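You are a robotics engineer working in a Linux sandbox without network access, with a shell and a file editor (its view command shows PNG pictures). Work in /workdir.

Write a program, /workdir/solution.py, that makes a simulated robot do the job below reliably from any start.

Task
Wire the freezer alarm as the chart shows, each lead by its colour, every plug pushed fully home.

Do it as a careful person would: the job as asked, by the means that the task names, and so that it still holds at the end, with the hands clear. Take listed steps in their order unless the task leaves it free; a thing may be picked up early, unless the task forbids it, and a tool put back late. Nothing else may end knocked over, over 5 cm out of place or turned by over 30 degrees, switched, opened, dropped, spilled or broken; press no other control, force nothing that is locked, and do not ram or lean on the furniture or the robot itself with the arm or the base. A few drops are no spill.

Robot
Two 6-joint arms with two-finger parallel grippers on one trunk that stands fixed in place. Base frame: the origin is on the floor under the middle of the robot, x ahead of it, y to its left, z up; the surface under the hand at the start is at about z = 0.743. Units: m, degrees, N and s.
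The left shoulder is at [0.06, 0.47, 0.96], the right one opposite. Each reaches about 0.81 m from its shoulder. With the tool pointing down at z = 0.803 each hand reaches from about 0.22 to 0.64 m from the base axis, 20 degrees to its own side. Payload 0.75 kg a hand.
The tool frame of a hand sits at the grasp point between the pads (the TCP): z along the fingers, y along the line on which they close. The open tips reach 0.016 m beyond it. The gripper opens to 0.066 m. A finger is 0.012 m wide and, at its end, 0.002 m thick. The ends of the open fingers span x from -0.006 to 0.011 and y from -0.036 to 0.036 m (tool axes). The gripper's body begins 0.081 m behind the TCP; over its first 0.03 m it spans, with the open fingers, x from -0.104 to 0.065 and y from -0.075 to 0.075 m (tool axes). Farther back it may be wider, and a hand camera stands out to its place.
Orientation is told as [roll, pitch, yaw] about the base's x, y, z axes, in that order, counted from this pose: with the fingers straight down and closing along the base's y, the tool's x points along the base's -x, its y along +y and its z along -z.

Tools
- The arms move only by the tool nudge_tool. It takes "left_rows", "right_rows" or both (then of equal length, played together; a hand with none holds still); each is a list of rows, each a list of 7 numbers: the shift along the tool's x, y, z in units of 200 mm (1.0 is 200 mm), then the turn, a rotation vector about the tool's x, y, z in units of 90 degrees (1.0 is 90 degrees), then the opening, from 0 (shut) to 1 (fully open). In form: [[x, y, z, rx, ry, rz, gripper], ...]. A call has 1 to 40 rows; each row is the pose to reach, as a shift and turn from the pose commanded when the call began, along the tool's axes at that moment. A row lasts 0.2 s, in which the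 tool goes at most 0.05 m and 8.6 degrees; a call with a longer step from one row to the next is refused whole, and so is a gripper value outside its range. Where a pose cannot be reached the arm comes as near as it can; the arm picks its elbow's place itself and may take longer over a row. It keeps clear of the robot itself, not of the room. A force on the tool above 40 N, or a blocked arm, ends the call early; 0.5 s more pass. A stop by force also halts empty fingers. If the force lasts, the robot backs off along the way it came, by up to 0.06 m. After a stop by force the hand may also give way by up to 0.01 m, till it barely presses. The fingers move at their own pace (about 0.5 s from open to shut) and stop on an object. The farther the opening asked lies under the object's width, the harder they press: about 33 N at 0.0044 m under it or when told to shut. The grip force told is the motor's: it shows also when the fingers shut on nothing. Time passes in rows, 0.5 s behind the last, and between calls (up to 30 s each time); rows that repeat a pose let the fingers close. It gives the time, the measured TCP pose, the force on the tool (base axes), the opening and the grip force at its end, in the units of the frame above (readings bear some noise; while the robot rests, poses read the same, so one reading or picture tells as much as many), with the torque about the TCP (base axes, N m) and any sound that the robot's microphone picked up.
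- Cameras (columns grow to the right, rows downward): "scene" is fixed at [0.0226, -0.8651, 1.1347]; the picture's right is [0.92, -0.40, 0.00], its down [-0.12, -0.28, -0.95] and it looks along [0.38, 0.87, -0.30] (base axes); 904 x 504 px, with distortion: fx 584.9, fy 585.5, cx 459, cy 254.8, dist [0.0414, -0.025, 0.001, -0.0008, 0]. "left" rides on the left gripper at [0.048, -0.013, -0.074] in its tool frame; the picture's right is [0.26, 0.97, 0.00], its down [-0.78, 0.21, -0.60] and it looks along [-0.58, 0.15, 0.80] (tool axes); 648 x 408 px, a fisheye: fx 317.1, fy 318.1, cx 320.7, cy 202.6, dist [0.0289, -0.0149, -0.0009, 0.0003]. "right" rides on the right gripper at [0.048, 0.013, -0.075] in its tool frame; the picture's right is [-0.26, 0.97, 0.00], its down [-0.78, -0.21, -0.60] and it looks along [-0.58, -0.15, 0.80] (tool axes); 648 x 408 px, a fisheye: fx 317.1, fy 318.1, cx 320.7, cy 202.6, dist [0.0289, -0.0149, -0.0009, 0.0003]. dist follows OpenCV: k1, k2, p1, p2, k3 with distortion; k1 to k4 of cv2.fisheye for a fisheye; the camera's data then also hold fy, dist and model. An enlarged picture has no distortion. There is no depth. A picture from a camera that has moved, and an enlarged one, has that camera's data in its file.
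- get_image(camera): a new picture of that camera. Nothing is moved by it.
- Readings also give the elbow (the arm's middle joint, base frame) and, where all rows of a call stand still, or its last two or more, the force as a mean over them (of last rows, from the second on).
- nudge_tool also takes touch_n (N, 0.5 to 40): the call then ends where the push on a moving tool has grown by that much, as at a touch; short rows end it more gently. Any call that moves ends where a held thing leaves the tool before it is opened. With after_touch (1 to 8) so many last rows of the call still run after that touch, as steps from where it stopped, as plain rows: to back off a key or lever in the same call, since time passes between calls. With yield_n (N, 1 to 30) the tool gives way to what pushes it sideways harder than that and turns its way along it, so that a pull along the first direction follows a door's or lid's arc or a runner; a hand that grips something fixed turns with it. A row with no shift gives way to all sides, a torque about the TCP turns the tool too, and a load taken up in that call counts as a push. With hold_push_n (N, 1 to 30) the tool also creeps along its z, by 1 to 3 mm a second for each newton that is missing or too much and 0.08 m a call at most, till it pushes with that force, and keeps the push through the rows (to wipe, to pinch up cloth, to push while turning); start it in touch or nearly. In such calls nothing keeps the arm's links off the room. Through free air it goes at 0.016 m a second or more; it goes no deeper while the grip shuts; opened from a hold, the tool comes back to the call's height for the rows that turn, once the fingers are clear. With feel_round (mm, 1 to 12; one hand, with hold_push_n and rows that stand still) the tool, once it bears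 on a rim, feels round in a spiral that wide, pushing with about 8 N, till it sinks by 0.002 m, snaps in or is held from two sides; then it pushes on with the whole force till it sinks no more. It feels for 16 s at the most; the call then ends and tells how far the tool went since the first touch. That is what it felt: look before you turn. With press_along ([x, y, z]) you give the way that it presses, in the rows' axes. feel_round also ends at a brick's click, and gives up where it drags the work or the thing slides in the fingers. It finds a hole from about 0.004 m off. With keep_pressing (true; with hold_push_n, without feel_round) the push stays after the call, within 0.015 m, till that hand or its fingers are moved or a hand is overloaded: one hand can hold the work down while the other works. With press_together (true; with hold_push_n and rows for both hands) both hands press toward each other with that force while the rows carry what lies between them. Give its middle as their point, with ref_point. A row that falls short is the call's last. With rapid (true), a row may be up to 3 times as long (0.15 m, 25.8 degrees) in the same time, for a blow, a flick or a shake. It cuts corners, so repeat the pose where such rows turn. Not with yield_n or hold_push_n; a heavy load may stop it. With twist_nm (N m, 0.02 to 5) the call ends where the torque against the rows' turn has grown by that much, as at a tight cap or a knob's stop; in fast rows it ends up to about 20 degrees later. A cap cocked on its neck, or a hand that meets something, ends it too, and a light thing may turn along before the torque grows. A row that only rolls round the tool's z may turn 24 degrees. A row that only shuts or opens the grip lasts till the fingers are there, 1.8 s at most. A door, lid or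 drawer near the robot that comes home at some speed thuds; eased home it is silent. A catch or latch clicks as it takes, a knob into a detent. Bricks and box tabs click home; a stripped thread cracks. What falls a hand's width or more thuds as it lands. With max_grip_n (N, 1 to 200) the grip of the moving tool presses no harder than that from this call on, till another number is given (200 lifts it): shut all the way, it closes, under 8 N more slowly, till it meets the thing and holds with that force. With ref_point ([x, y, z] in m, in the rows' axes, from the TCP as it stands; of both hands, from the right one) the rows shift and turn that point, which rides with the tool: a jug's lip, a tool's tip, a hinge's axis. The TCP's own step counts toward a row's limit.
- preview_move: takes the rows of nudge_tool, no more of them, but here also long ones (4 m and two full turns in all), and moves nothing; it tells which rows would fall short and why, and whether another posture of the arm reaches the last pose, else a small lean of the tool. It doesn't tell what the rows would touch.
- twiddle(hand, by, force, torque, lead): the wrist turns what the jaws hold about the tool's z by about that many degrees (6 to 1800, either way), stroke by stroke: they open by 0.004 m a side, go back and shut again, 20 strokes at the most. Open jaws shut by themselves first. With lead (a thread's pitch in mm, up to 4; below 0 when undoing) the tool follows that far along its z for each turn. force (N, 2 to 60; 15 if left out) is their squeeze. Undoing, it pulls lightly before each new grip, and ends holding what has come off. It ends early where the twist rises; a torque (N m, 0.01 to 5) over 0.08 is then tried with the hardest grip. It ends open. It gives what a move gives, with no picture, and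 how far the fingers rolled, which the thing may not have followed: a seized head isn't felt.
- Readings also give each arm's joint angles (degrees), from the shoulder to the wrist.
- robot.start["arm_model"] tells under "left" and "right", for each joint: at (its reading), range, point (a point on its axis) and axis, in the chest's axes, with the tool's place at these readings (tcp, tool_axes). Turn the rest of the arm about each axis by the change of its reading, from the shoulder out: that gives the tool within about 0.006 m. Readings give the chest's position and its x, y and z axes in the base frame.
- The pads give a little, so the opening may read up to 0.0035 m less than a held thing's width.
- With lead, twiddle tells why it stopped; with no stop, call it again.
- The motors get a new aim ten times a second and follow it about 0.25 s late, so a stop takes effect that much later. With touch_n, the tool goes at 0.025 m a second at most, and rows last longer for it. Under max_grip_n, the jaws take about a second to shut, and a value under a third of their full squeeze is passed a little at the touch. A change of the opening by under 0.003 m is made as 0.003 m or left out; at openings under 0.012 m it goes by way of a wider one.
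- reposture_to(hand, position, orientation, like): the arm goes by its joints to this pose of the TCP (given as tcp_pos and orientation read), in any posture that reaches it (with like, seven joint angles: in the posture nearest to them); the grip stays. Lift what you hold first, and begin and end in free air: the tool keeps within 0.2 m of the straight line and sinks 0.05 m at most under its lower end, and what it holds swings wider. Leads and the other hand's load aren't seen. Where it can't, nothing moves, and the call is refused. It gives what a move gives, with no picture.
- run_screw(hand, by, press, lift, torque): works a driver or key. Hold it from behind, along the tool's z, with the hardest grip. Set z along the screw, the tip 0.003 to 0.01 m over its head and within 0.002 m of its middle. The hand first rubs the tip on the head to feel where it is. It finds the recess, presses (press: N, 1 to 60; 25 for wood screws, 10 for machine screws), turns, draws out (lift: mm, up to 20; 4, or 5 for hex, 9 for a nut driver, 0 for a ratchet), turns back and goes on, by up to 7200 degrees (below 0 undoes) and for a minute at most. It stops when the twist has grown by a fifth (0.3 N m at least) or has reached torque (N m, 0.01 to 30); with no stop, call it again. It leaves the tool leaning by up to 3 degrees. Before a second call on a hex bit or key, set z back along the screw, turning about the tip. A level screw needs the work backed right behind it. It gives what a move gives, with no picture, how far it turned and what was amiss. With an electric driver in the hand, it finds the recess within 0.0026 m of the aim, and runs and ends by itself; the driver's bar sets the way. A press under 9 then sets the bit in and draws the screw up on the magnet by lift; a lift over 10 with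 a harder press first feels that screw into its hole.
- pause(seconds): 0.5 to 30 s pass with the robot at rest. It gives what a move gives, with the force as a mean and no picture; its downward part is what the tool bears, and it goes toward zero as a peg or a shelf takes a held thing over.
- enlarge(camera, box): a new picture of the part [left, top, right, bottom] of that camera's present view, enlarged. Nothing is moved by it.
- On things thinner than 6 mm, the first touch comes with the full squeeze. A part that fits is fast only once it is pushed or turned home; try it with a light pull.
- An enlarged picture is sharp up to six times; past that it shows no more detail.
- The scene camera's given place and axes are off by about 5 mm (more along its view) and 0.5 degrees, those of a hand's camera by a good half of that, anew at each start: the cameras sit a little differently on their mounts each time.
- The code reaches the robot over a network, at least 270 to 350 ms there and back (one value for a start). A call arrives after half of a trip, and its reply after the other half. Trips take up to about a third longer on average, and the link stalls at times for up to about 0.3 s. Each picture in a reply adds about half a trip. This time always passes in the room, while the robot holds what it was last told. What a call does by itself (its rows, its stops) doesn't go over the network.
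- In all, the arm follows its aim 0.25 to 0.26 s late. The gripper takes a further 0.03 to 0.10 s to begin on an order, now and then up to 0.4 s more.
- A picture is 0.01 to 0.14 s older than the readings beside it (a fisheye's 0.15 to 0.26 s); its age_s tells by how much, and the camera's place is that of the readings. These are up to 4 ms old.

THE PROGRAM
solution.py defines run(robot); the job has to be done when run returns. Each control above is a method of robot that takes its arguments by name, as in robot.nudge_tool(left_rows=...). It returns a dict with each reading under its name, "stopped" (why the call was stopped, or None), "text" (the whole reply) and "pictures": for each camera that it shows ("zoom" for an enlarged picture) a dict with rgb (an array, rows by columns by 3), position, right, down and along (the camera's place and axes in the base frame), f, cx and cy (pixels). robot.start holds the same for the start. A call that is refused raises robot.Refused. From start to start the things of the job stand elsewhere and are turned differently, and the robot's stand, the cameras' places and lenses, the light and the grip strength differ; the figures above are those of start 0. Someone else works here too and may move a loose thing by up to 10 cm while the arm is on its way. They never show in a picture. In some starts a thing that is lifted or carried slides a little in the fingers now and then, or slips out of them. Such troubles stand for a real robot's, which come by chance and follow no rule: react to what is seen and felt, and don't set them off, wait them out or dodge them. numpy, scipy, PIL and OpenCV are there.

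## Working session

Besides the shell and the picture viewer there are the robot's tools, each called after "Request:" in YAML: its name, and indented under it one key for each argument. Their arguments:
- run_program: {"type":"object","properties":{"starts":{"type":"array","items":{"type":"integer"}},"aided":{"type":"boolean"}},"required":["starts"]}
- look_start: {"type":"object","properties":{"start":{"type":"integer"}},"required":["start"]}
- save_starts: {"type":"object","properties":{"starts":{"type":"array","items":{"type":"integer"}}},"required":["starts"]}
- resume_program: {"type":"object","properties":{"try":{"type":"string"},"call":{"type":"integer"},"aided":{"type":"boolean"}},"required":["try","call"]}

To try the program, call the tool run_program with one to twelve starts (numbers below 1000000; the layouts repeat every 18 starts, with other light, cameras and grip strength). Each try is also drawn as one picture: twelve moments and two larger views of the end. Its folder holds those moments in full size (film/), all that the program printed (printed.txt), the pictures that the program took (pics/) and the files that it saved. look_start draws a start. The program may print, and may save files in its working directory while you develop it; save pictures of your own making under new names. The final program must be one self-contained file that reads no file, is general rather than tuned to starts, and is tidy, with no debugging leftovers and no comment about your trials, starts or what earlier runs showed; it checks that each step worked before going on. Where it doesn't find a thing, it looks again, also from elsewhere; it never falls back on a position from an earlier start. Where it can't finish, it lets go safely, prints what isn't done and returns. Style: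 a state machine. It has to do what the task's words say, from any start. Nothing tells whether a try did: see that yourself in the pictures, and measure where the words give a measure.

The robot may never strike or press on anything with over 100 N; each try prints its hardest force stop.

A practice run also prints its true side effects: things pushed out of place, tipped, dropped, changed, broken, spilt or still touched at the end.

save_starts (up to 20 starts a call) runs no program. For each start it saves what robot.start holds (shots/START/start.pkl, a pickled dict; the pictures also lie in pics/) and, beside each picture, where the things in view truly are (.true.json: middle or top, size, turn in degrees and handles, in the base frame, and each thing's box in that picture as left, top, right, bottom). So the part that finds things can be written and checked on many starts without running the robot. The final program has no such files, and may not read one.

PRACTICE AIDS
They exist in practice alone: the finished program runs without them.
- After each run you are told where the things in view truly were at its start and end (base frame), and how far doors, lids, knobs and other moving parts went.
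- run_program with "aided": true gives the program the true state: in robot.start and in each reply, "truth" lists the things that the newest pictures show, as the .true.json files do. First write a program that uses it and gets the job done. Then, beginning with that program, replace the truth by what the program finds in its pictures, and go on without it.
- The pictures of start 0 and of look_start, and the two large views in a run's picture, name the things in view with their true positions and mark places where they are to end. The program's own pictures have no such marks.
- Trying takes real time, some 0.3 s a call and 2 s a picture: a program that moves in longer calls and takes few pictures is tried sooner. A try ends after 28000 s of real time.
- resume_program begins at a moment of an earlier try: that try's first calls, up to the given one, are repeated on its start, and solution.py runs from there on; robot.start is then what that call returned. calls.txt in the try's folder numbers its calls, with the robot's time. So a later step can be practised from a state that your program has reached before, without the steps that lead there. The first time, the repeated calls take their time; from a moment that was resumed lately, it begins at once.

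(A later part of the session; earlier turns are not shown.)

```bash
cd /workdir/src; cat s3*.py
```

```text
# ---------------------------------------------------------------------------------------------
# Pictures
# ---------------------------------------------------------------------------------------------

class Picture:
    """A picture with its lens, its camera's pose and a mask of the part that nothing hides."""

    def __init__(self, data, gains=1.0):
        self.rgb = np.float32(data["rgb"] * np.asarray(gains))
        self.size = np.array(self.rgb.shape[1::-1])
        self.focal = np.array([data["f"], data.get("fy", data["f"])])
        self.centre = np.array([data["cx"], data["cy"]])
        self.model, self.distortion = data.get("model"), data.get("dist")
        left, _, right = np.linalg.svd(np.column_stack([data["right"], data["down"], data["along"]]))
        self.pose = frame(left @ right, 1000 * np.array(data["position"]))
        self.free = np.ones(self.rgb.shape[:2], np.float32)

    def project(self, points):
        """Pixels of points that are given in the camera's frame."""
        across, ahead, k = points[..., :2], points[..., 2:], self.distortion
        if self.model == "fisheye":
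            radius = np.linalg.norm(across, axis=-1, keepdims=True) + 1e-9
            angle = np.minimum(np.arctan2(radius, ahead), 1.7)
            flat = across / radius * angle * np.polyval([*k[::-1], 1], angle ** 2)
        else:
            flat = np.clip(across / np.maximum(ahead, 0.1), -2, 2)
            if k is not None:
                square = (flat ** 2).sum(-1, keepdims=True)
                flat = flat * np.polyval([k[1], k[0], 1], np.minimum(square, 1.5))
        return flat * self.focal + self.centre

    def pixels(self, points):
        return self.project(apply(invert(self.pose), points))

    def hide(self, points):
        self.blank(self.free, apply(invert(self.pose), points))

    def blank(self, mask, points):
        """Clears the part of a mask that a convex solid in the camera's frame covers."""
        hull = cv2.convexHull(np.int32(np.round(self.project(points))))
        cv2.fillConvexPoly(mask, hull, 0)
        cv2.polylines(mask, [hull], True, 0, 4)


def sample(image, pixels):
    """The image's values at any array of pixels; zero outside it."""
    flat = np.float32(pixels).reshape(-1, 2)
    padded = np.pad(flat, ((0, 1024 - len(flat) % 1024), (0, 0))).reshape(-1, 1024, 2)
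    values = cv2.remap(image, padded, None, cv2.INTER_LINEAR).reshape(-1, *image.shape[2:])
    return values[:len(flat)].reshape(*pixels.shape[:-1], *image.shape[2:])


def white_balance(picture):
    """The channel gains that make the picture's table and walls grey."""
    _, saturation, value = cv2.split(cv2.cvtColor(picture.rgb, cv2.COLOR_RGB2HSV))
    pale = (saturation < 0.35) & (value > 60) & (value < 245)
    grey = np.median(picture.rgb[pale], axis=0) if pale.any() else np.ones(3)
    return grey.mean() / grey


def colour_masks(rgb, names):
    hue, saturation, value = cv2.split(cv2.cvtColor(rgb, cv2.COLOR_RGB2HSV))
    masks = {}
    for name in names:
        low, high, least = COLOURS[name]
        masks[name] = np.float32(((hue - low) % 360 < high - low) & (saturation > least)
                                 & (saturation * value > 22))
    return masks


def guess_board(pictures):
    """A rough pose of the board in the base frame, from the colours of its parts."""
    patches = {
        "blue": np.vstack([fill((5, -411, 37), (80, -349, 37), 25),
                           fill((0, -411, -25), (0, -349, 10), 25)]),
        "red": np.vstack([fill((4, -312, 43), (66, -248, 43), 25),
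                          fill((0, -312, -25), (0, -248, 10), 25)]),
        "orange": fill((26, 352, 48), (42, 368, 60), 16),
        "wood": np.vstack([fill((-7, -430, -34), (-7, 415, -34), 40),
                           grid((10, 45, 80), (-430, 150, 295, 412), (-30,))]),
    }
    places = grid(np.arange(340, 660, 10), np.arange(-300, 301, 10), (TABLE_HEIGHT - TABLE_Z,))
    yaws = np.arange(-26, 27, 2)
    scores = np.zeros((len(yaws), len(places)))
    for picture in pictures:
        for name, mask in colour_masks(picture.rgb, patches).items():
            mask = cv2.GaussianBlur(mask, (0, 0), 2.5)
            for row, yaw in enumerate(yaws):
                points = places[:, None] + apply(turn("z", yaw), patches[name])
                scores[row] += sample(mask, picture.pixels(points)).mean(1)
    row, column = np.unravel_index(scores.argmax(), scores.shape)
    note("board guess", places[column], yaws[row], scores.max())  # DEV
    if scores.max() < 1.2:
        raise Setback("the board is not in sight")
    return shift(*places[column]) @ turn("z", yaws[row])


# ---------------------------------------------------------------------------------------------
# Fitting outlines to pictures
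# ---------------------------------------------------------------------------------------------

@dataclass
class Fit:
    """A pose in the camera's frame, with the share of its outline that the picture bears out."""
    pose: np.ndarray
    support: float
    weights: np.ndarray
    origin: np.ndarray = None


class Outline:
    """The edges of a known thing in a picture. A subclass gives the edges at a pose and an image,
    contrast, that rises along their normals."""

    def __init__(self, picture, contrast):
        self.picture = picture
        self.contrast = cv2.GaussianBlur(contrast, (0, 0), 0.8)

    def edges(self, pose):
        """Points in the thing's frame, their pixels and their normals in the picture."""
        raise NotImplementedError

    def flatten(self, pose, points, tangents, rising):
        pixels, ahead, aside = (self.picture.project(apply(pose, points + 0.1 * step))
                                for step in (0, tangents, rising))
        normals = unit(ahead - pixels)[:, ::-1] * (1, -1)
        return points, pixels, normals * np.sign((normals * (aside - pixels)).sum(1))[:, None]

    def slopes(self, lines, reach):
        values = sample(self.contrast, lines)
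        return values[:, 2:] - values[:, :-2]

    def search(self, poses, reach, blur):
        """These poses, each shifted across the view by up to reach pixels, the best first."""
        scale = min(1.0, 1.2 / blur)
        smooth = cv2.resize(cv2.GaussianBlur(self.contrast, (0, 0), blur), None, fx=scale, fy=scale)
        field = np.dstack([cv2.Sobel(smooth, cv2.CV_32F, *order) for order in ((1, 0), (0, 1))])
        field *= cv2.resize(self.picture.free, None, fx=scale, fy=scale)[..., None]
        strength = np.linalg.norm(field, axis=2, keepdims=True)
        field /= strength + 0.3 * np.percentile(strength, 99) + 1e-6
        pad, found = int(reach * scale) + 1, [(-np.inf, poses[0])]
        for pose in poses:
            _, pixels, normals = self.edges(pose)
            if len(pixels) < 20:
                continue
            cells = np.int32(np.round((pixels + 0.5) * scale - 0.5))
            corner, span = cells.min(0), np.ptp(cells, axis=0) + 1
            template = np.zeros((span[1], span[0], 2), np.float32)
            np.add.at(template, tuple((cells - corner).T[::-1]), normals)
            window = cv2.warpAffine(field, np.float32(np.c_[np.eye(2), pad - corner]),
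                                    tuple(int(side) for side in span + 2 * pad))
            _, score, _, place = cv2.minMaxLoc(cv2.matchTemplate(window, template, cv2.TM_CCORR))
            offset = (np.array(place) - pad) / scale / self.picture.focal * pose[2, 3]
            found.append((score / len(pixels), shift(*offset) @ pose))
        return [pose for _, pose in sorted(found, key=lambda entry: -entry[0])]

    def locate(self, pose, reach):
        """The edges in view, each moved to the strongest step within reach pixels, if any."""
        points, pixels, normals = self.edges(pose)
        seen = sample(self.picture.free, pixels) > 0.99
        if seen.sum() < 30:
            raise Setback("too little of the thing is in view")
        points, pixels, normals = points[seen], pixels[seen], normals[seen]
        along = np.arange(-reach - 1, reach + 1.01, 0.5)
        slopes = self.slopes(pixels[:, None] + normals[:, None] * along[:, None], reach)
        rows, peaks = np.arange(len(points)), slopes[:, 1:-1].argmax(1) + 1
        before, peak, after = (slopes[rows, peaks + step] for step in (-1, 0, 1))
        found = (peak >= np.maximum(before, after)) & (peak > 0.25 * np.percentile(peak, 85))
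        offsets = along[peaks + 1] + 0.25 * (before - after) / (before - 2 * peak + after - 1e-9)
        targets = pixels + normals * offsets[:, None]
        return points[found], targets[found], normals[found], len(points)

    def refine(self, pose, expected, trust, reaches):
        """Moves the outline onto the picture's edges; trust weighs in the expected pose."""
        for reach in reaches:
            points, targets, normals, count = self.locate(pose, reach)

            def misfit(trial):
                gaps = ((self.picture.project(apply(trial, points)) - targets) * normals).sum(1)
                return np.r_[gaps, trust @ to_vector(invert(expected) @ trial)]

            for _ in range(4):
                gaps = misfit(pose)
                slopes = np.column_stack([misfit(pose @ from_vector(step)) - gaps
                                          for step in 0.001 * np.eye(6)]) / 0.001
                weights = np.ones(len(gaps))
                spread = reach / 4
                weights[:len(points)] = 40 / count / (spread ** 2 + gaps[:len(points)] ** 2)
                information = slopes.T @ (slopes * weights[:, None]) + 1e-4 * np.eye(6)
                pose = pose @ from_vector(-np.linalg.solve(information, slopes.T @ (weights * gaps)))
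        doubt = np.linalg.inv(information) + np.diag([0.4, 0.4, 0.4, 0.15, 0.15, 0.15]) ** 2
        support = (abs(gaps[:len(points)]) < reach / 2).sum() / count
        return Fit(pose, support, np.linalg.inv(np.linalg.cholesky(doubt)))


def within(millimetres, degrees):
    """The weights that keep a pose about this near to the expected one."""
    return np.diag(1 / np.r_[np.broadcast_to(millimetres, 3), np.broadcast_to(degrees, 3)])


class LabelOutline(Outline):
    """The labels and sockets within a span to either side of an origin on the boxes' fronts."""

    def __init__(self, picture, origin, span):
        super().__init__(picture, picture.rgb.mean(2))
        chosen = abs(FACE_POINTS[:, 1] - origin[1, 3]) < span
        self.points, self.rising = FACE_POINTS[chosen] - origin[:3, 3], FACE_NORMALS[chosen]

    def edges(self, pose):
        return self.flatten(pose, self.points, np.cross(self.rising, (1, 0, 0)), self.rising)


class FingerOutline(Outline):
    """The ends of both fingers against a lighter ground."""

    def __init__(self, picture, opening):
        super().__init__(picture, np.sqrt(picture.rgb.max(2)))
        parts = []
        for side in (-1, 1):
            corners = np.array(FINGER_END) * (1, side, 1) + (0, side * opening / 2, 0)
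            points, tangents = trace(corners, 0.3, closed=False)
            parts.append(np.hstack([points, tangents, unit(points - corners.mean(0))]))
        self.shape = np.hsplit(np.vstack(parts), 3)

    def edges(self, pose):
        return self.flatten(pose, *self.shape)


class PlugOutline(Outline):
    """The silhouette of a plug's body and sleeve."""

    SOLIDS = [revolve(part) for part in (PLUG_BODY, PLUG_SLEEVE, PLUG_PIN, PLUG_CORD)]

    def __init__(self, picture, colour):
        self.rgb = cv2.GaussianBlur(picture.rgb, (0, 0), 0.7)
        hue, saturation, value = cv2.split(cv2.cvtColor(self.rgb, cv2.COLOR_RGB2HSV))
        low, high, _ = COLOURS[colour]
        astray = abs((hue - (low + high) / 2 + 180) % 360 - 180) - (high - low) / 2
        tint = np.clip(0.7 - astray / 9, 0, 1) * saturation * value / (value + 30)
        super().__init__(picture, np.float32(tint))

    def edges(self, pose):
        parts = []
        for solid in self.SOLIDS[:2]:
            flat = np.float32(self.picture.project(apply(pose, solid)))
            points, tangents = trace(solid[cv2.convexHull(flat, returnPoints=False)[:, 0]], 0.25)
            edge = self.flatten(pose, points, tangents, unit(solid.mean(0) - points))
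            bare = np.ones_like(self.picture.free)
            for other in self.SOLIDS:
                if other is not solid:
                    self.picture.blank(bare, apply(pose, other))
            parts.append([part[sample(bare, edge[1]) > 0.99] for part in edge])
        return [np.vstack(part) for part in zip(*parts)]

    def slopes(self, lines, reach):
        if reach > 4:
            return super().slopes(lines, reach)
        values = np.sqrt(sample(self.rgb, lines))
        return np.linalg.norm(values[:, 2:] - values[:, :-2], axis=2)


def fit_fingers(picture, mount, opening):
    """The camera's true pose in the tool frame."""
    picture.free[:] = 1
    outline, expected = FingerOutline(picture, opening), invert(mount)
    trials = [shift(*expected[:3, 3] * change) @ expected for change in np.arange(-0.15, 0.16, 0.015)]
    pose = outline.search(trials, 0.12 * picture.focal[0], 2.0)[0]
    fit = outline.refine(pose, expected, within(5, 0.3), (8, 4, 2, 2))
    note("fingers", fit.support, to_vector(invert(fit.pose) @ expected))  # DEV
    if fit.support < 0.7:
        raise Setback("the fingertips do not stand out")
    return invert(fit.pose)


def fit_labels(picture, y, doubt, trust):
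    """Where the labels near y are, if the picture's pose is good to within doubt millimetres."""
    origin = shift(0, y, 15)
    expected = invert(picture.pose) @ origin
    distance = np.linalg.norm(expected[:3, 3])
    scale = picture.focal[0] / distance
    steps = int(doubt / distance * 20)
    trials = [shift(*expected[:3, 3] * (1 + 0.035 * farther)) @ turn("z", 2 * rolled)
              @ frame(expected[:3, :3], 0)
              for farther, rolled in itertools.product(range(-steps, steps + 1), repeat=2)]
    outline = LabelOutline(picture, origin, 65)
    pose = outline.search(trials, doubt * scale, max(1.0, 0.5 * scale))[0]
    fit = outline.refine(pose, expected, trust, (max(3.0, scale), 3, 2.5))
    for span in (125, 200):
        fit = LabelOutline(picture, origin, span).refine(fit.pose, expected, trust, (3, 2.5, 2.5))
    note("labels", y, "support", fit.support, "moved", to_vector(invert(expected) @ fit.pose))  # DEV
    draw(LabelOutline(picture, origin, 200), fit.pose)  # DEV
    if fit.support < 0.55:
        raise Setback("the labels are not where they were expected")
    fit.origin = origin
    return fit


def colour_share(picture, colour, pose):
    """How much of a plug's body at this pose shows the colour."""
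    core = picture.pixels(apply(pose, fill((-26, -4, 0), (-2, 4, 0), 2)))
    return sample(colour_masks(picture.rgb, [colour])[colour], core).mean()


def fit_plug(picture, colour, guess, doubt, trust, yaws=(0,), pitches=(0,)):
    """The pose of a plug that is within doubt millimetres of a guess, and turned from it by about
    one of these yaws and pitches."""
    expected = invert(picture.pose) @ guess
    distance = np.linalg.norm(expected[:3, 3])
    scale = picture.focal[0] / distance
    steps = int(doubt / distance * 15)
    trials = [shift(*expected[:3, 3] * 0.06 * farther) @ expected @ shift(PLUG_MIDDLE)
              @ turn("z", yaw) @ turn("y", pitch) @ shift(-PLUG_MIDDLE)
              for farther, yaw, pitch in itertools.product(range(-steps, steps + 1), yaws, pitches)]
    outline = PlugOutline(picture, colour)
    starts = outline.search(trials, doubt * scale, max(1.0, 0.6 * scale))[:3]
    fit = max((outline.refine(start, expected, trust, (max(5.0, 2 * scale), 5, 3, 2.5))
               for start in starts), key=lambda fit: fit.support)
    filled = colour_share(picture, colour, picture.pose @ fit.pose)
    note("plug", colour, "support", fit.support, "filled", filled, "moved", to_vector(invert(expected) @ fit.pose))  # DEV
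    draw(outline, fit.pose)  # DEV
    if fit.support < (0.35 if filled > 0.95 else 0.5) or filled < 0.45:
        raise Setback(f"the {colour} plug is not where it was expected")
    return picture.pose @ fit.pose


# ---------------------------------------------------------------------------------------------
# Loose plugs and cords on the table
# ---------------------------------------------------------------------------------------------

@dataclass
class Plug:
    """A plug, with the points of other leads that lie near it, in its own frame."""
    colour: str
    pose: np.ndarray
    score: float = 0.0
    clutter: np.ndarray = None

    @property
    def middle(self):
        return apply(self.pose, (PLUG_MIDDLE, 0, 0))


class TableView:
    """A picture's colours laid out on the table, one cell to a millimetre."""

    CORNER = np.array(WORK_AREA[0])
    SHAPE = tuple(np.ptp(WORK_AREA, axis=0))
    CELLS = grid(*map(np.arange, *WORK_AREA), (PLUG_Z,)).reshape(*SHAPE, 3).swapaxes(0, 1)
    LOOKALIKES = {"red": ("bell",), "orange": ("board", "dome"), "yellow": ("board", "dome")}
    # Patches round a plug's middle, and how much its colour there speaks for or against it.
    TEMPLATE = ((fill((-12.5, -5), (12.5, 5), 2.5), 1.0),
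                (fill((-28, -1.5), (-16, 1.5), 3), 0.3),
                (grid(np.arange(-22, 15, 4), (-13, -10, 10, 13)), -0.8),
                (fill((17, -5), (26, 5), 2.5), -0.7))

    def __init__(self, picture):
        self.eye = picture.pose[:3, 3]
        pixels = picture.pixels(self.CELLS)
        self.masks = colour_masks(sample(picture.rgb, pixels), LEAD_COLOURS)
        for colour, mask in self.masks.items():
            free = picture.free.copy()
            for name in self.LOOKALIKES.get(colour, ()):
                low, high = np.array(BOXES[name]) + ((-2,), (2,))
                for y in np.arange(low[1], high[1], 20):
                    block = grid((low[0], high[0]), (y, y + 20), (low[2], high[2]))
                    picture.blank(free, apply(invert(picture.pose), block))
            mask *= sample(free, pixels) > 0.99
            mask *= cv2.dilate(cv2.erode(mask, np.ones((25, 25))), np.ones((41, 41))) == 0
        self.any = sum(self.masks.values())
        self.shown = sample(picture.rgb * picture.free[..., None], pixels)  # DEV

    def cords(self, but):
        """Points on all leads but one."""
        rows, columns = np.nonzero((self.any - self.masks[but])[::2, ::2])
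        return self.CELLS[2 * rows, 2 * columns]

    def plugs(self, colour):
        own = self.masks[colour]
        blobs = cv2.blur(own, (11, 11)) - cv2.blur(own, (45, 45))
        cords = self.cords(colour)
        for _ in range(6):
            _, height, _, cell = cv2.minMaxLoc(blobs)
            if height < 0.45:
                return
            cv2.circle(blobs, cell, 18, 0, -1)
            score, pose = self.match(own, cell)
            if score > 0.85:
                near = apply(invert(pose), cords)
                remote = np.linalg.norm(pose[:2, 3] - self.eye[:2]) / 2000
                yield Plug(colour, pose, score - remote, near[np.linalg.norm(near, axis=1) < 70])

    def match(self, own, cell):
        """The best score and pose of a plug near a cell; other leads may lie across it."""
        perhaps = (own + self.any) / 2
        places = grid(np.arange(-12, 13, 1.5), np.arange(-12, 13, 1.5)) + cell
        best = (-np.inf, None)
        for yaw in range(-180, 180, 8):
            spin = turn("z", yaw)
            scores = sum(weight * sample(perhaps if weight > 0 else own,
                                         places[:, None] + patch @ spin[:2, :2].T).mean(1)
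                         for patch, weight in self.TEMPLATE)
            if scores.max() > best[0]:
                middle = places[scores.argmax()] + self.CORNER
                best = scores.max(), shift(*middle, PLUG_Z) @ spin @ shift(-PLUG_MIDDLE)
        return best


# ---------------------------------------------------------------------------------------------
# The chart
# ---------------------------------------------------------------------------------------------

def straight_strokes(mask, rightward):
    """The left and right ends of the longest straight strokes in a mask."""
    strokes = []
    for contour in cv2.findContours(np.uint8(mask), cv2.RETR_EXTERNAL, cv2.CHAIN_APPROX_NONE)[0]:
        middle, sides, angle = cv2.minAreaRect(contour)
        if max(sides) > max(15, 4 * min(sides)) and cv2.contourArea(contour) > 0.45 * np.prod(sides):
            along = turn("z", angle + 90 * (sides[1] > sides[0]))[:2, 0]
            strokes.append(middle + np.outer((-0.5, 0.5), along * np.sign(along @ rightward))
                           * max(sides))
    return sorted(strokes, key=lambda ends: -np.linalg.norm(ends[1] - ends[0]))[:4]


def find_bars(picture):
    """The colours of the chart's bars from the top down, and the pixels of their ends."""
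    middle = np.mean(BOXES["chart"], axis=0)
    rightward, downward = picture.pixels(middle - ((0, 9, 0), (4, 0, 9))) - picture.pixels(middle)
    masks = colour_masks(picture.rgb, LEAD_COLOURS)
    ladder = np.c_[grid(range(len(masks)), (0, 1)), np.ones(2 * len(masks))]
    best = (0.12, None, None)
    for bars in itertools.product(*(straight_strokes(mask, rightward) for mask in masks.values())):
        order = np.linalg.solve(np.c_[rightward, downward], np.mean(bars, axis=1).T)[1].argsort()
        ends = np.array(bars)[order].reshape(-1, 2)
        axes = np.linalg.lstsq(ladder, ends, rcond=None)[0]
        uneven = np.std(ladder @ axes - ends) / np.sqrt(abs(np.linalg.det(axes[:2])) + 1e-6)
        if uneven < best[0]:
            best = uneven, [list(masks)[index] for index in order], ends
    note("bars", best[:2])  # DEV
    if best[1] is None:
        raise Setback("the chart's coloured bars are not all in sight")
    return best[1:]


def draw_text(text, height, stretch):
    outlines, length = set_text(text)
    canvas = np.full((180, int(length) + 100), 255, np.uint8)
    cv2.fillPoly(canvas, [np.int32(corners * (1, -1) + (50, 140)) for corners, _ in outlines], 0)
    small = cv2.resize(canvas, None, fx=stretch * height / 100, fy=height / 100,
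                       interpolation=cv2.INTER_AREA)
    return cv2.GaussianBlur(np.float32(small), (0, 0), 0.8)


def read_wiring(picture):
    """The colour that the chart gives to each socket."""
    colours, ends = find_bars(picture)
    pitch, left, right, width = 50, 130, 300, 500
    layout = grid((np.arange(len(colours)) + 1) * pitch, (left, right))[:, ::-1]
    sheet = cv2.warpPerspective(picture.rgb.max(2), cv2.findHomography(ends, layout)[0],
                                (width, pitch * (len(colours) + 1)))
    sheet = cv2.GaussianBlur(sheet, (0, 0), 0.6)
    save_image("chart", sheet)  # DEV
    wiring = {}
    for on_alarm, column in ((True, sheet[:, :left]), (False, sheet[:, right:])):
        sockets = [socket for socket in SOCKETS if socket.on_alarm == on_alarm]
        scores = np.zeros((len(sockets), len(colours)))
        for (index, socket), height, stretch in itertools.product(
                enumerate(sockets), np.geomspace(11, 28, 50), (0.95, 1.06)):
            text = draw_text(socket.name, height, stretch)
            if text.shape[1] < column.shape[1]:
                likeness = cv2.matchTemplate(column, text, cv2.TM_CCOEFF_NORMED).max(1)
                rows = np.round((np.arange(len(likeness)) + len(text) / 2) / pitch).astype(int) - 1
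                np.maximum.at(scores[index], np.clip(rows, 0, len(colours) - 1), likeness)
        chosen = linear_sum_assignment(-scores)
        note("chart scores", scores[chosen], np.sort(scores, axis=1)[:, -2])  # DEV
        if np.sort(scores[chosen])[1] < 0.55:
            raise Setback("the chart's words are not legible")
        wiring.update({sockets[index]: colours[row] for index, row in zip(*chosen)})
    return wiring
```

```bash
cd /workdir/src; cat s4*.py s5*.py
```

```text
# ---------------------------------------------------------------------------------------------
# The arms
# ---------------------------------------------------------------------------------------------

class Linkage:
    """An arm's nominal kinematics in the base frame; joint angles are in radians."""

    UPPER_ARM = np.array([59.55, 0.0, 300.0])
    FOREARM = 300.0
    HAND = 199.7
    LIMITS = np.radians([(-150, 150), (-36, 67), (28, 168), (-150, 150), (8, 120), (-168, 168)])

    def __init__(self, side):
        self.shoulder = np.array([60.0, 470.0 * side, 960.0])

    def chain(self, joints):
        """The tool's pose, and a point on and the direction of each joint's axis."""
        links = (shift(*self.shoulder), shift(), shift(*self.UPPER_ARM) @ turn("y", -90),
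                 shift(self.FOREARM), shift(), shift())
        pose, points, axes = np.eye(4), [], []
        for link, axis, angle in zip(links, "zyyxyx", np.degrees(joints)):
            pose = pose @ link @ turn(axis, angle)
            points.append(pose[:3, 3])
            axes.append(pose[:3, "xyz".index(axis)])
        return pose @ shift(self.HAND) @ turn("y", 90), np.array(points), np.array(axes)

    def pose(self, joints):
        return self.chain(joints)[0]

    def jacobian(self, joints, point=(0, 0, 0)):
        """How a point given in the tool frame shifts, and the tool turns, with each joint."""
        pose, points, axes = self.chain(joints)
        return np.vstack([np.cross(axes, apply(pose, point) - points).T, axes.T])

    def solve(self, pose):
        """The joint angles for a pose, with the arm stretched out where it is too far."""
        wrist = apply(pose, (0, 0, -self.HAND)) - self.shoulder
        upper = np.linalg.norm(self.UPPER_ARM)
        crook = np.arctan2(self.UPPER_ARM[0], self.UPPER_ARM[2])
        cosine = (wrist @ wrist - upper ** 2 - self.FOREARM ** 2) / (2 * upper * self.FOREARM)
        bend = np.arccos(np.clip(cosine, -1, 1))
        waist = np.arctan2(wrist[1], wrist[0])
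        lean = (np.arctan2(np.hypot(*wrist[:2]), wrist[2]) - crook
                - np.arctan2(self.FOREARM * np.sin(bend), upper + self.FOREARM * np.cos(bend)))
        forearm = turn("z", np.degrees(waist)) @ turn("y", np.degrees(lean + bend + crook) - 90)
        rest = forearm.T @ pose @ turn("y", -90)
        return np.array([waist, lean, bend + crook, np.arctan2(rest[1, 0], -rest[2, 0]),
                         np.arccos(np.clip(rest[0, 0], -1, 1)), np.arctan2(rest[0, 1], rest[0, 2])])

    def margins(self, joints):
        """How many degrees each joint is inside its working range."""
        return np.degrees(np.minimum(joints - self.LIMITS[:, 0], self.LIMITS[:, 1] - joints))


class Arm:
    """One arm with its hand and camera. Its poses are true ones in the board's frame, except
    for reading and command, which are in the base frame as the motors know them."""

    STIFFNESS = 1000.0 * np.array([82, 255, 270, 65, 250, 20])
    # A joint sticks while its command is within a band; gravity shifts and widens that band in
    # proportion to the tool's leverage on the joint.
    FRICTION = np.radians([0.16, 0.1, 0.25, 0.22, 0.2, 0.23])
    LOAD_FRICTION = np.radians([0, 0.7, 0.3, 0, 0, 0]) / 500
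    SAG = np.radians([0, 1.0, 0.65, 1.8, 0.7, 0]) / 500
    MOST_WAIST_LAG = np.radians(6.6)
    FINGER_SEAT = shift(2.5)
    # Spread of the unknowns: the board's pose, the hand's seat, joint offsets and joint sag.
    UNKNOWNS = np.r_[40, 40, 15, 0.1, 0.1, 5, 2, 2, 2, 0.4, 0.4, 0.4,
                     0.005, 0.025, 0.025, 0.05, 0.05, 0.05, np.full(6, 5e-5)]

    def __init__(self, robot, name):
        self.robot, self.name = robot, name
        self.side = 1 if name == "left" else -1
        self.linkage = Linkage(self.side)
        self.read(robot.start)
        self.command, self.command_known = self.reading, False
        self.opening = self.width
        self.drag = np.zeros(6)
        self.lens = Picture(robot.start["pictures"][name])
        self.gains = white_balance(self.lens)
        self.nominal_mount = invert(self.reading) @ self.lens.pose
        self.mount = invert(self.FINGER_SEAT) @ self.nominal_mount
        self.expect_board(np.eye(4))

    def expect_board(self, guess):
        self.board_guess = guess
        self.errors = np.zeros(len(self.UNKNOWNS))
        self.sightings = []
        self.trim = np.eye(4)

    def read(self, reply):
        rotation = Rotation.from_euler("xyz", reply[f"{self.name}_orientation"], degrees=True)
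        position = 1000 * np.array(reply[f"{self.name}_tcp_pos"])
        self.reading = frame(rotation.as_matrix(), position) @ TOOL_DOWN
        self.joints = self.linkage.solve(self.reading)
        self.posture = list(reply[f"{self.name}_joint angles"])
        self.width = 1000 * reply[f"{self.name}_gripper_width"]
        self.force = np.linalg.norm(reply[f"{self.name}_contact_force"])
        self.heard = str(reply.get("heard", ""))

    @property
    def lag(self):
        return self.linkage.solve(self.command) - self.joints

    @property
    def board(self):
        return self.board_guess @ from_vector(self.errors[:6])

    @property
    def pose(self):
        return self.trim @ self.true_pose(self.joints, self.errors)

    def joint_errors(self, joints, errors):
        return errors[12:18] - errors[18:] * self.linkage.jacobian(joints)[2]

    def true_pose(self, joints, errors):
        tool = self.linkage.pose(joints + self.joint_errors(joints, errors)) @ self.FINGER_SEAT
        return invert(self.board_guess @ from_vector(errors[:6])) @ tool @ from_vector(errors[6:12])

    def joints_for(self, pose):
        """The joint readings at which the tool truly has this pose."""
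        seat = self.FINGER_SEAT @ from_vector(self.errors[6:12])
        true = self.linkage.solve(self.board @ invert(self.trim) @ pose @ invert(seat))
        return true - self.joint_errors(true - self.errors[12:18], self.errors)

    def reaches(self, pose):
        return self.linkage.margins(self.joints_for(pose)).min() > 0

    def calibrate(self, sighting):
        """Fits the board's pose and the arm's errors to all sightings of the labels."""
        self.sightings.append((self.joints, sighting))

        def misfit(errors):
            parts = [errors / self.UNKNOWNS]
            for joints, seen in self.sightings:
                expected = invert(self.true_pose(joints, errors) @ self.mount) @ seen.origin
                parts.append(seen.weights @ to_vector(invert(seen.pose) @ expected))
            return np.concatenate(parts)

        self.errors = least_squares(misfit, self.errors, x_scale=self.UNKNOWNS, loss="soft_l1",
                                    f_scale=2.5, max_nfev=30).x
        note("calibration", self.name, self.board[:3, 3], heading(self.board), self.errors[6:12], np.degrees(self.errors[12:18]), "worst", abs(misfit(self.errors)[24:]).max())  # DEV

    def anchor(self, sighting):
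        """Trims the arm's pose so that it agrees exactly with this sighting of the labels."""
        seen = sighting.origin @ invert(sighting.pose) @ invert(self.mount)
        self.trim = seen @ invert(self.true_pose(self.joints, self.errors))

    def drop_anchor(self):
        self.trim = np.eye(4)

    def look(self, box=None):
        """A new picture, enlarged to the box if one is given, with its camera's true pose."""
        if box is None:
            data = self.robot.get_image(camera=self.name)["pictures"][self.name]
        else:
            data = self.robot.enlarge(camera=self.name, box=box)["pictures"]["zoom"]
        picture = Picture(data, self.gains)
        self.reading = picture.pose @ invert(self.nominal_mount)
        self.joints = self.linkage.solve(self.reading)
        picture.pose = self.pose @ self.mount
        for side in (-1, 1):
            picture.hide(apply(self.pose, finger_points(self.width, side)))
        keep(self, picture)  # DEV
        return picture

    def look_at(self, points, margin):
        """An enlarged picture of these points."""
        pixels = self.lens.project(apply(invert(self.pose @ self.mount), points))
        low = np.clip(pixels.min(0) - margin, 0, self.lens.size - 110)
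        high = np.clip(pixels.max(0) + margin, low + 110, self.lens.size)
        return self.look([int(value) for value in (*low, *high)])

    def settle_command(self):
        """Commands the present pose outright, where the last command is not known exactly."""
        if self.command_known:
            return
        pose = self.linkage.pose(self.joints + self.band(self.joints)[0])
        angles = Rotation.from_matrix((pose @ TOOL_DOWN)[:3, :3]).as_euler("xyz", degrees=True)
        with contextlib.suppress(self.robot.Refused):
            reply = self.robot.reposture_to(hand=self.name, position=(pose[:3, 3] / 1000).tolist(),
                                            orientation=angles.tolist(), like=self.posture)
            self.command, self.command_known = pose, True
            self.take(reply)

    def take(self, reply):
        self.read(reply)
        note_reply(self, reply)  # DEV
        if reply["stopped"]:
            self.command, self.command_known = self.reading, False
            raise Setback(f"the {self.name} arm was {reply['stopped']}")

    def play(self, commands):
        """Sends commanded poses, one for each row."""
        for first in range(0, len(commands), 18):
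            batch = commands[first:first + 18]
            steps = [to_vector(invert(self.command) @ pose) for pose in batch]
            grip = min(1.0, self.opening / FULL_OPENING)
            rows = [np.r_[step[:3] / 200, step[3:] / 90, grip].tolist() for step in steps]
            reply = self.robot.nudge_tool(**{f"{self.name}_rows": rows})
            self.command = batch[-1]
            self.take(reply)

    def glide(self, joints, step):
        """The commanded poses that lead to these joint angles, the tool going straight."""
        start, goal = self.linkage.solve(self.command), self.linkage.pose(joints)
        way = goal[:3, 3] - self.command[:3, 3]
        count = int(max(np.linalg.norm(way) / step, np.degrees(abs(joints - start).max()) / 9)) + 1
        while True:
            poses = [self.command]
            for part in np.arange(1, count + 1) / count:
                between = start + part * (joints - start)
                for _ in range(3):
                    miss = self.command[:3, 3] + part * way - self.linkage.pose(between)[:3, 3]
                    lever = self.linkage.jacobian(between)[:3, :3]
                    between[:3] += np.linalg.solve(lever.T @ lever + 900 * np.eye(3), lever.T @ miss)
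                poses.append(self.linkage.pose(between))
            moves = np.array([to_vector(invert(a) @ b) for a, b in zip(poses, poses[1:])])
            excess = max(np.linalg.norm(moves[:, :3], axis=1).max() / 45,
                         np.linalg.norm(moves[:, 3:], axis=1).max() / 6.5)
            if excess <= 1:
                return poses[1:]
            count = int(count * excess) + 1

    def band(self, joints):
        """The middle and half the width of the lags at which each joint sticks."""
        leverage = self.linkage.jacobian(joints)[2]
        return self.SAG * leverage + self.drag, self.FRICTION + self.LOAD_FRICTION * abs(leverage)

    def learn_drag(self, before):
        """Shifts each joint's band to agree with a move through free air."""
        middle, width = self.band(self.joints)
        moved, tension = self.joints - before, self.lag - middle
        trust = np.clip((np.degrees(abs(moved)) - 0.08) / 0.4, 0, 0.4)
        change = trust * (tension - np.sign(moved) * width)
        self.drag += np.clip(change, 0.6 * (tension - width), 0.6 * (tension + width))

    def travel(self, pose, step=30.0):
        """Goes to a pose through free air, to within a few millimetres."""
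        joints = self.joints_for(pose)
        if self.linkage.margins(joints).min() < -2.5:
            raise Setback(f"the {self.name} arm cannot reach its goal")
        self.drag /= 2
        middle, width = self.band(joints)
        note_path(self, self.glide(joints, step))  # DEV
        self.play(self.glide(joints + middle + np.clip(joints - self.joints, -width, width), step))

    def steer(self, pose, point=(0, 0, TIP_Z), turning=True):
        """A short move that brings a point of the tool to its place in this pose, allowing for
        the joints that stick until their command has crossed their band."""
        goal = self.linkage.pose(self.joints_for(pose))
        spin = to_vector(goal @ invert(self.reading))[3:]
        spin *= turning and np.linalg.norm(spin) > 1.0
        error = self.board[:3, :3] @ (apply(pose, point) - apply(self.pose, point))
        jacobian = self.linkage.jacobian(self.joints, point)
        middle, width = self.band(self.joints)
        tension, move = self.lag - middle, error.copy()
        for _ in range(300):
            pull = tension + np.linalg.solve(jacobian, np.r_[move, np.radians(spin)])
            miss = error - jacobian[:3] @ (pull - np.clip(pull, -width, width))
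            if np.linalg.norm(miss) < 0.1:
                break
            move += 0.3 * miss
        before, pivot = self.joints, shift(*apply(self.command, point))
        count = int(max(np.linalg.norm(move) / 4, np.linalg.norm(spin) / 3)) + 1
        self.play([pivot @ from_vector(np.r_[move, spin] * part) @ invert(pivot) @ self.command
                   for part in np.arange(1, count + 1) / count])
        self.learn_drag(before)

    def give(self, point, force):
        """How far the joints yield to a force in the board's axes at a point of the tool. What the
        waist cannot bear is made up for by leaning sideways."""
        levers = self.board[:3, :3].T @ self.linkage.jacobian(self.joints, point)[:3]
        torques, most = force @ levers, self.MOST_WAIST_LAG * self.STIFFNESS[0]
        torques += levers[1] * (np.clip(torques[0], -most, most) - torques[0]) / levers[1, 0]
        return torques / self.STIFFNESS

    def press(self, pose, point, force):
        """Slides on along the board's x to a pose, pushing with this force."""
        middle, width = self.band(self.joints)
        forward = np.r_[self.board[:3, 0], 0, 0, 0]
        rates = np.linalg.solve(self.linkage.jacobian(self.joints), forward)
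        lag = middle + np.clip(3 * rates, -width, width) + self.give(point, force)
        self.play(self.glide(self.joints_for(pose) + lag, 8.0))

    def rock(self, pose, point, force):
        """Pushes with this force while swinging a little about the point, to undo a jam."""
        lag = self.band(self.joints)[0] + self.give(point, force)
        pivot = shift(*apply(pose, point))
        swings = [self.joints_for(pivot @ turn("z", 1.8 * side) @ invert(pivot) @ pose) + lag
                  for side in (1, 1, 0, -1, -1, 0)]
        self.play(self.glide(swings[0], 15.0) + [self.linkage.pose(swing) for swing in swings[1:]])

    def relax(self):
        """Takes the load off the joints without moving the tool."""
        self.play(self.glide(self.joints + self.band(self.joints)[0], 15.0))

    def grip(self, opening):
        self.opening = opening
        self.play([self.command] * 3)


# ---------------------------------------------------------------------------------------------
# Planning
# ---------------------------------------------------------------------------------------------

GRASP_OPENING = 19.0
VIEW_OPENING = 36.0
HOVER = 60.0
TRANSIT_Z = 65.0
STAND_OFF = 22.0
HAND_POINTS = np.vstack([HAND_BODY, *(finger_points(GRASP_OPENING, side) for side in (-1, 1))])


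@dataclass
class Job:
    """One arm takes one plug, either to its socket or first to a better spot on the table."""
    socket: Socket
    arm: Arm
    cost: float
    plug: Plug = None
    grip: np.ndarray = None
    spot: np.ndarray = None

    @property
    def level_grip(self):
        """The grip, rolled about the pin until both fingertips are equally high."""
        return invert(held_pose(invert(self.grip)))


def attitude(yaw=0.0, tilt=0.0, roll=0.0):
    """The tool facing along a heading, with its fingers tilted forward and rolled sideways."""
    return turn("z", yaw) @ turn("x", roll) @ turn("y", -tilt) @ TOOL_DOWN


def view_pose(arm, target, yaw, tilt, distance):
    """The pose from which the hand's camera sees a point clear of the fingers."""
    sight = arm.mount[:3, 3] + distance * unit(np.array([-0.2, 0.1 * arm.side, 1.0]))
    return shift(*target) @ attitude(yaw, tilt) @ shift(*-sight)


def grip_pose(tilt, roll, along):
    """The tool's pose in a lying plug's frame, with the fingertips all but on the table."""
    pose = attitude(0, tilt, roll)
    corners = apply(pose, grid((-TIP_HALF_WIDTH, TIP_HALF_WIDTH), (-9, 9), (0,)))
    depth = (PLUG_RADIUS - 0.5 + corners[:, 2].min()) / -pose[2, 2]
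    return shift(along) @ pose @ shift(z=depth - TIP_Z)


def clearance(arm, pose):
    """How far the hand is from the boxes, the chart and the robot's own platform."""
    def gap(points, box):
        return np.linalg.norm(points - np.clip(points, *box), axis=1).min()

    points = apply(pose, HAND_POINTS)
    return min(gap(apply(arm.board, points), PLATFORM) - 12,
               *(gap(points, box) for box in BOXES.values()))


def strain(arm, *poses):
    """How awkward these poses are for an arm; infinite if one of them cannot be taken."""
    joints = np.array([arm.joints_for(pose) for pose in poses])
    margin = arm.linkage.margins(joints).min()
    room = min(clearance(arm, pose) for pose in poses) if margin > 0 else 0
    if room < 4:
        return np.inf
    return max(0, 15 - margin) + max(0, 10 - room) * 2 + max(0, np.degrees(abs(joints[:, 3]).max()) - 80) / 5


def insertion_roll(arm, socket, held):
    """The cost and angle of the best roll about the pin for pushing a held plug into a socket."""
    def cost(roll):
        home = socket.mouth @ turn("x", roll) @ invert(held)
        return abs(roll) / 3 + strain(arm, home, shift(-socket.depth - STAND_OFF) @ home,
                                      shift(-50, 0, TRANSIT_Z) @ home)

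    lever = abs(apply(invert(arm.board), arm.linkage.shoulder)[1] - socket.y)
    return min((cost(roll) + max(0, lever - 420) / 6, roll) for roll in range(-30, 31, 10))


def grips(arm, plug, tilts, rolls, places):
    """The cost and pose of each way to grip a plug that the arm can manage."""
    x, y = plug.clutter[:, 0], abs(plug.clutter[:, 1])
    for tilt, roll in itertools.product(tilts, rolls):
        crowding, along = min((((y < 12) & (x < along + 7) & (x > along - 7 - tilt / 5)).sum()
                               + abs(along - PLUG_MIDDLE), along) for along in places)
        grip = grip_pose(tilt, roll, along)
        cost = strain(arm, plug.pose @ grip, plug.pose @ grip @ shift(z=-HOVER))
        if cost < np.inf:
            yield cost + crowding + abs(roll) * (tilt + 10) / 60, grip


def direct_job(arm, plug, socket):
    """The best way for an arm to take a plug straight to its socket, if there is one."""
    jobs = []
    for tilt in (30, 24, 18, 37):
        pushing, _ = insertion_roll(arm, socket, invert(grip_pose(tilt, 0, PLUG_MIDDLE)))
        if pushing < np.inf:
            rolls = [roll for roll in range(-24, 25, 8) if abs(roll) + tilt < 48]
            jobs += [Job(socket, arm, cost + pushing + abs(tilt - 30) / 2, plug, grip)
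                     for cost, grip in grips(arm, plug, [tilt], rolls, (-11, -14, -17, -20))]
    return min(jobs, key=lambda job: job.cost, default=None)


def free_spots(plug, socket, cords, tether):
    """Places to lay a plug down, the best first; tether is where the lead's other end is fixed."""
    places = grid(np.arange(-270, -95, 20), np.arange(-500, 501, 25), (PLUG_Z,))
    goal = np.array([-120, socket.y, PLUG_Z])
    if tether is not None:
        span = max(np.linalg.norm(plug.middle - tether), np.linalg.norm(goal - tether) + 50)
        places = places[np.linalg.norm(places - tether, axis=1) < span]
    room = KDTree(cords).query(places)[0] if len(cords) else np.inf
    costs = (np.linalg.norm(places - plug.middle, axis=1) + 0.5 * np.linalg.norm(places - goal, axis=1)
             + 12 * np.maximum(0, 32 - room))
    old = heading(plug.pose)
    spots = sorted((cost + 0.8 * abs(yaw - old), index, yaw) for index, cost in enumerate(costs)
                   for yaw in range(-90, 91, 30))
    return [shift(*places[index]) @ turn("z", yaw) @ shift(-PLUG_MIDDLE) for _, index, yaw in spots]


def moving_job(arms, plug, socket, spots):
    """The best way to move a plug to a spot from where it can go straight to its socket."""
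    usual = grip_pose(30, 0, PLUG_MIDDLE)
    taker = min(arms, key=lambda arm: insertion_roll(arm, socket, invert(usual))[0])
    ways = [min((Job(socket, arm, cost + 40, plug, grip) for cost, grip in grips(
        arm, plug, (-12, 0, 12, 24, 36), range(-30, 31, 10), (-6, -10, -14, -18, -22, -33))),
        key=lambda job: job.cost, default=None) for arm in arms]
    for job in sorted(filter(None, ways), key=lambda job: job.cost):
        level = job.level_grip
        for spot in spots:
            if (taker.reaches(shift(15, -25 * taker.side) @ spot @ usual)
                    and strain(job.arm, spot @ level, shift(z=100) @ spot @ level) < 14
                    and strain(taker, spot @ usual, spot @ usual @ shift(z=-HOVER)) < 5):
                job.spot = spot
                return job
    return None


def held_pose(pose):
    """A plug's pose in the tool frame, rolled about its pin to line up with the fingers."""
    up = unit(np.cross(pose[:3, 0], (0, 1, 0)))
    return frame(np.column_stack([pose[:3, 0], np.cross(up, pose[:3, 0]), up]), pose[:3, 3])


def upright(pose):
    """A plug's pose, rolled about its pin so that its y axis is level."""
    return (shift(*pose[:3, 3]) @ turn("z", heading(pose))
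            @ turn("y", -np.degrees(np.arcsin(pose[2, 0]))))
```

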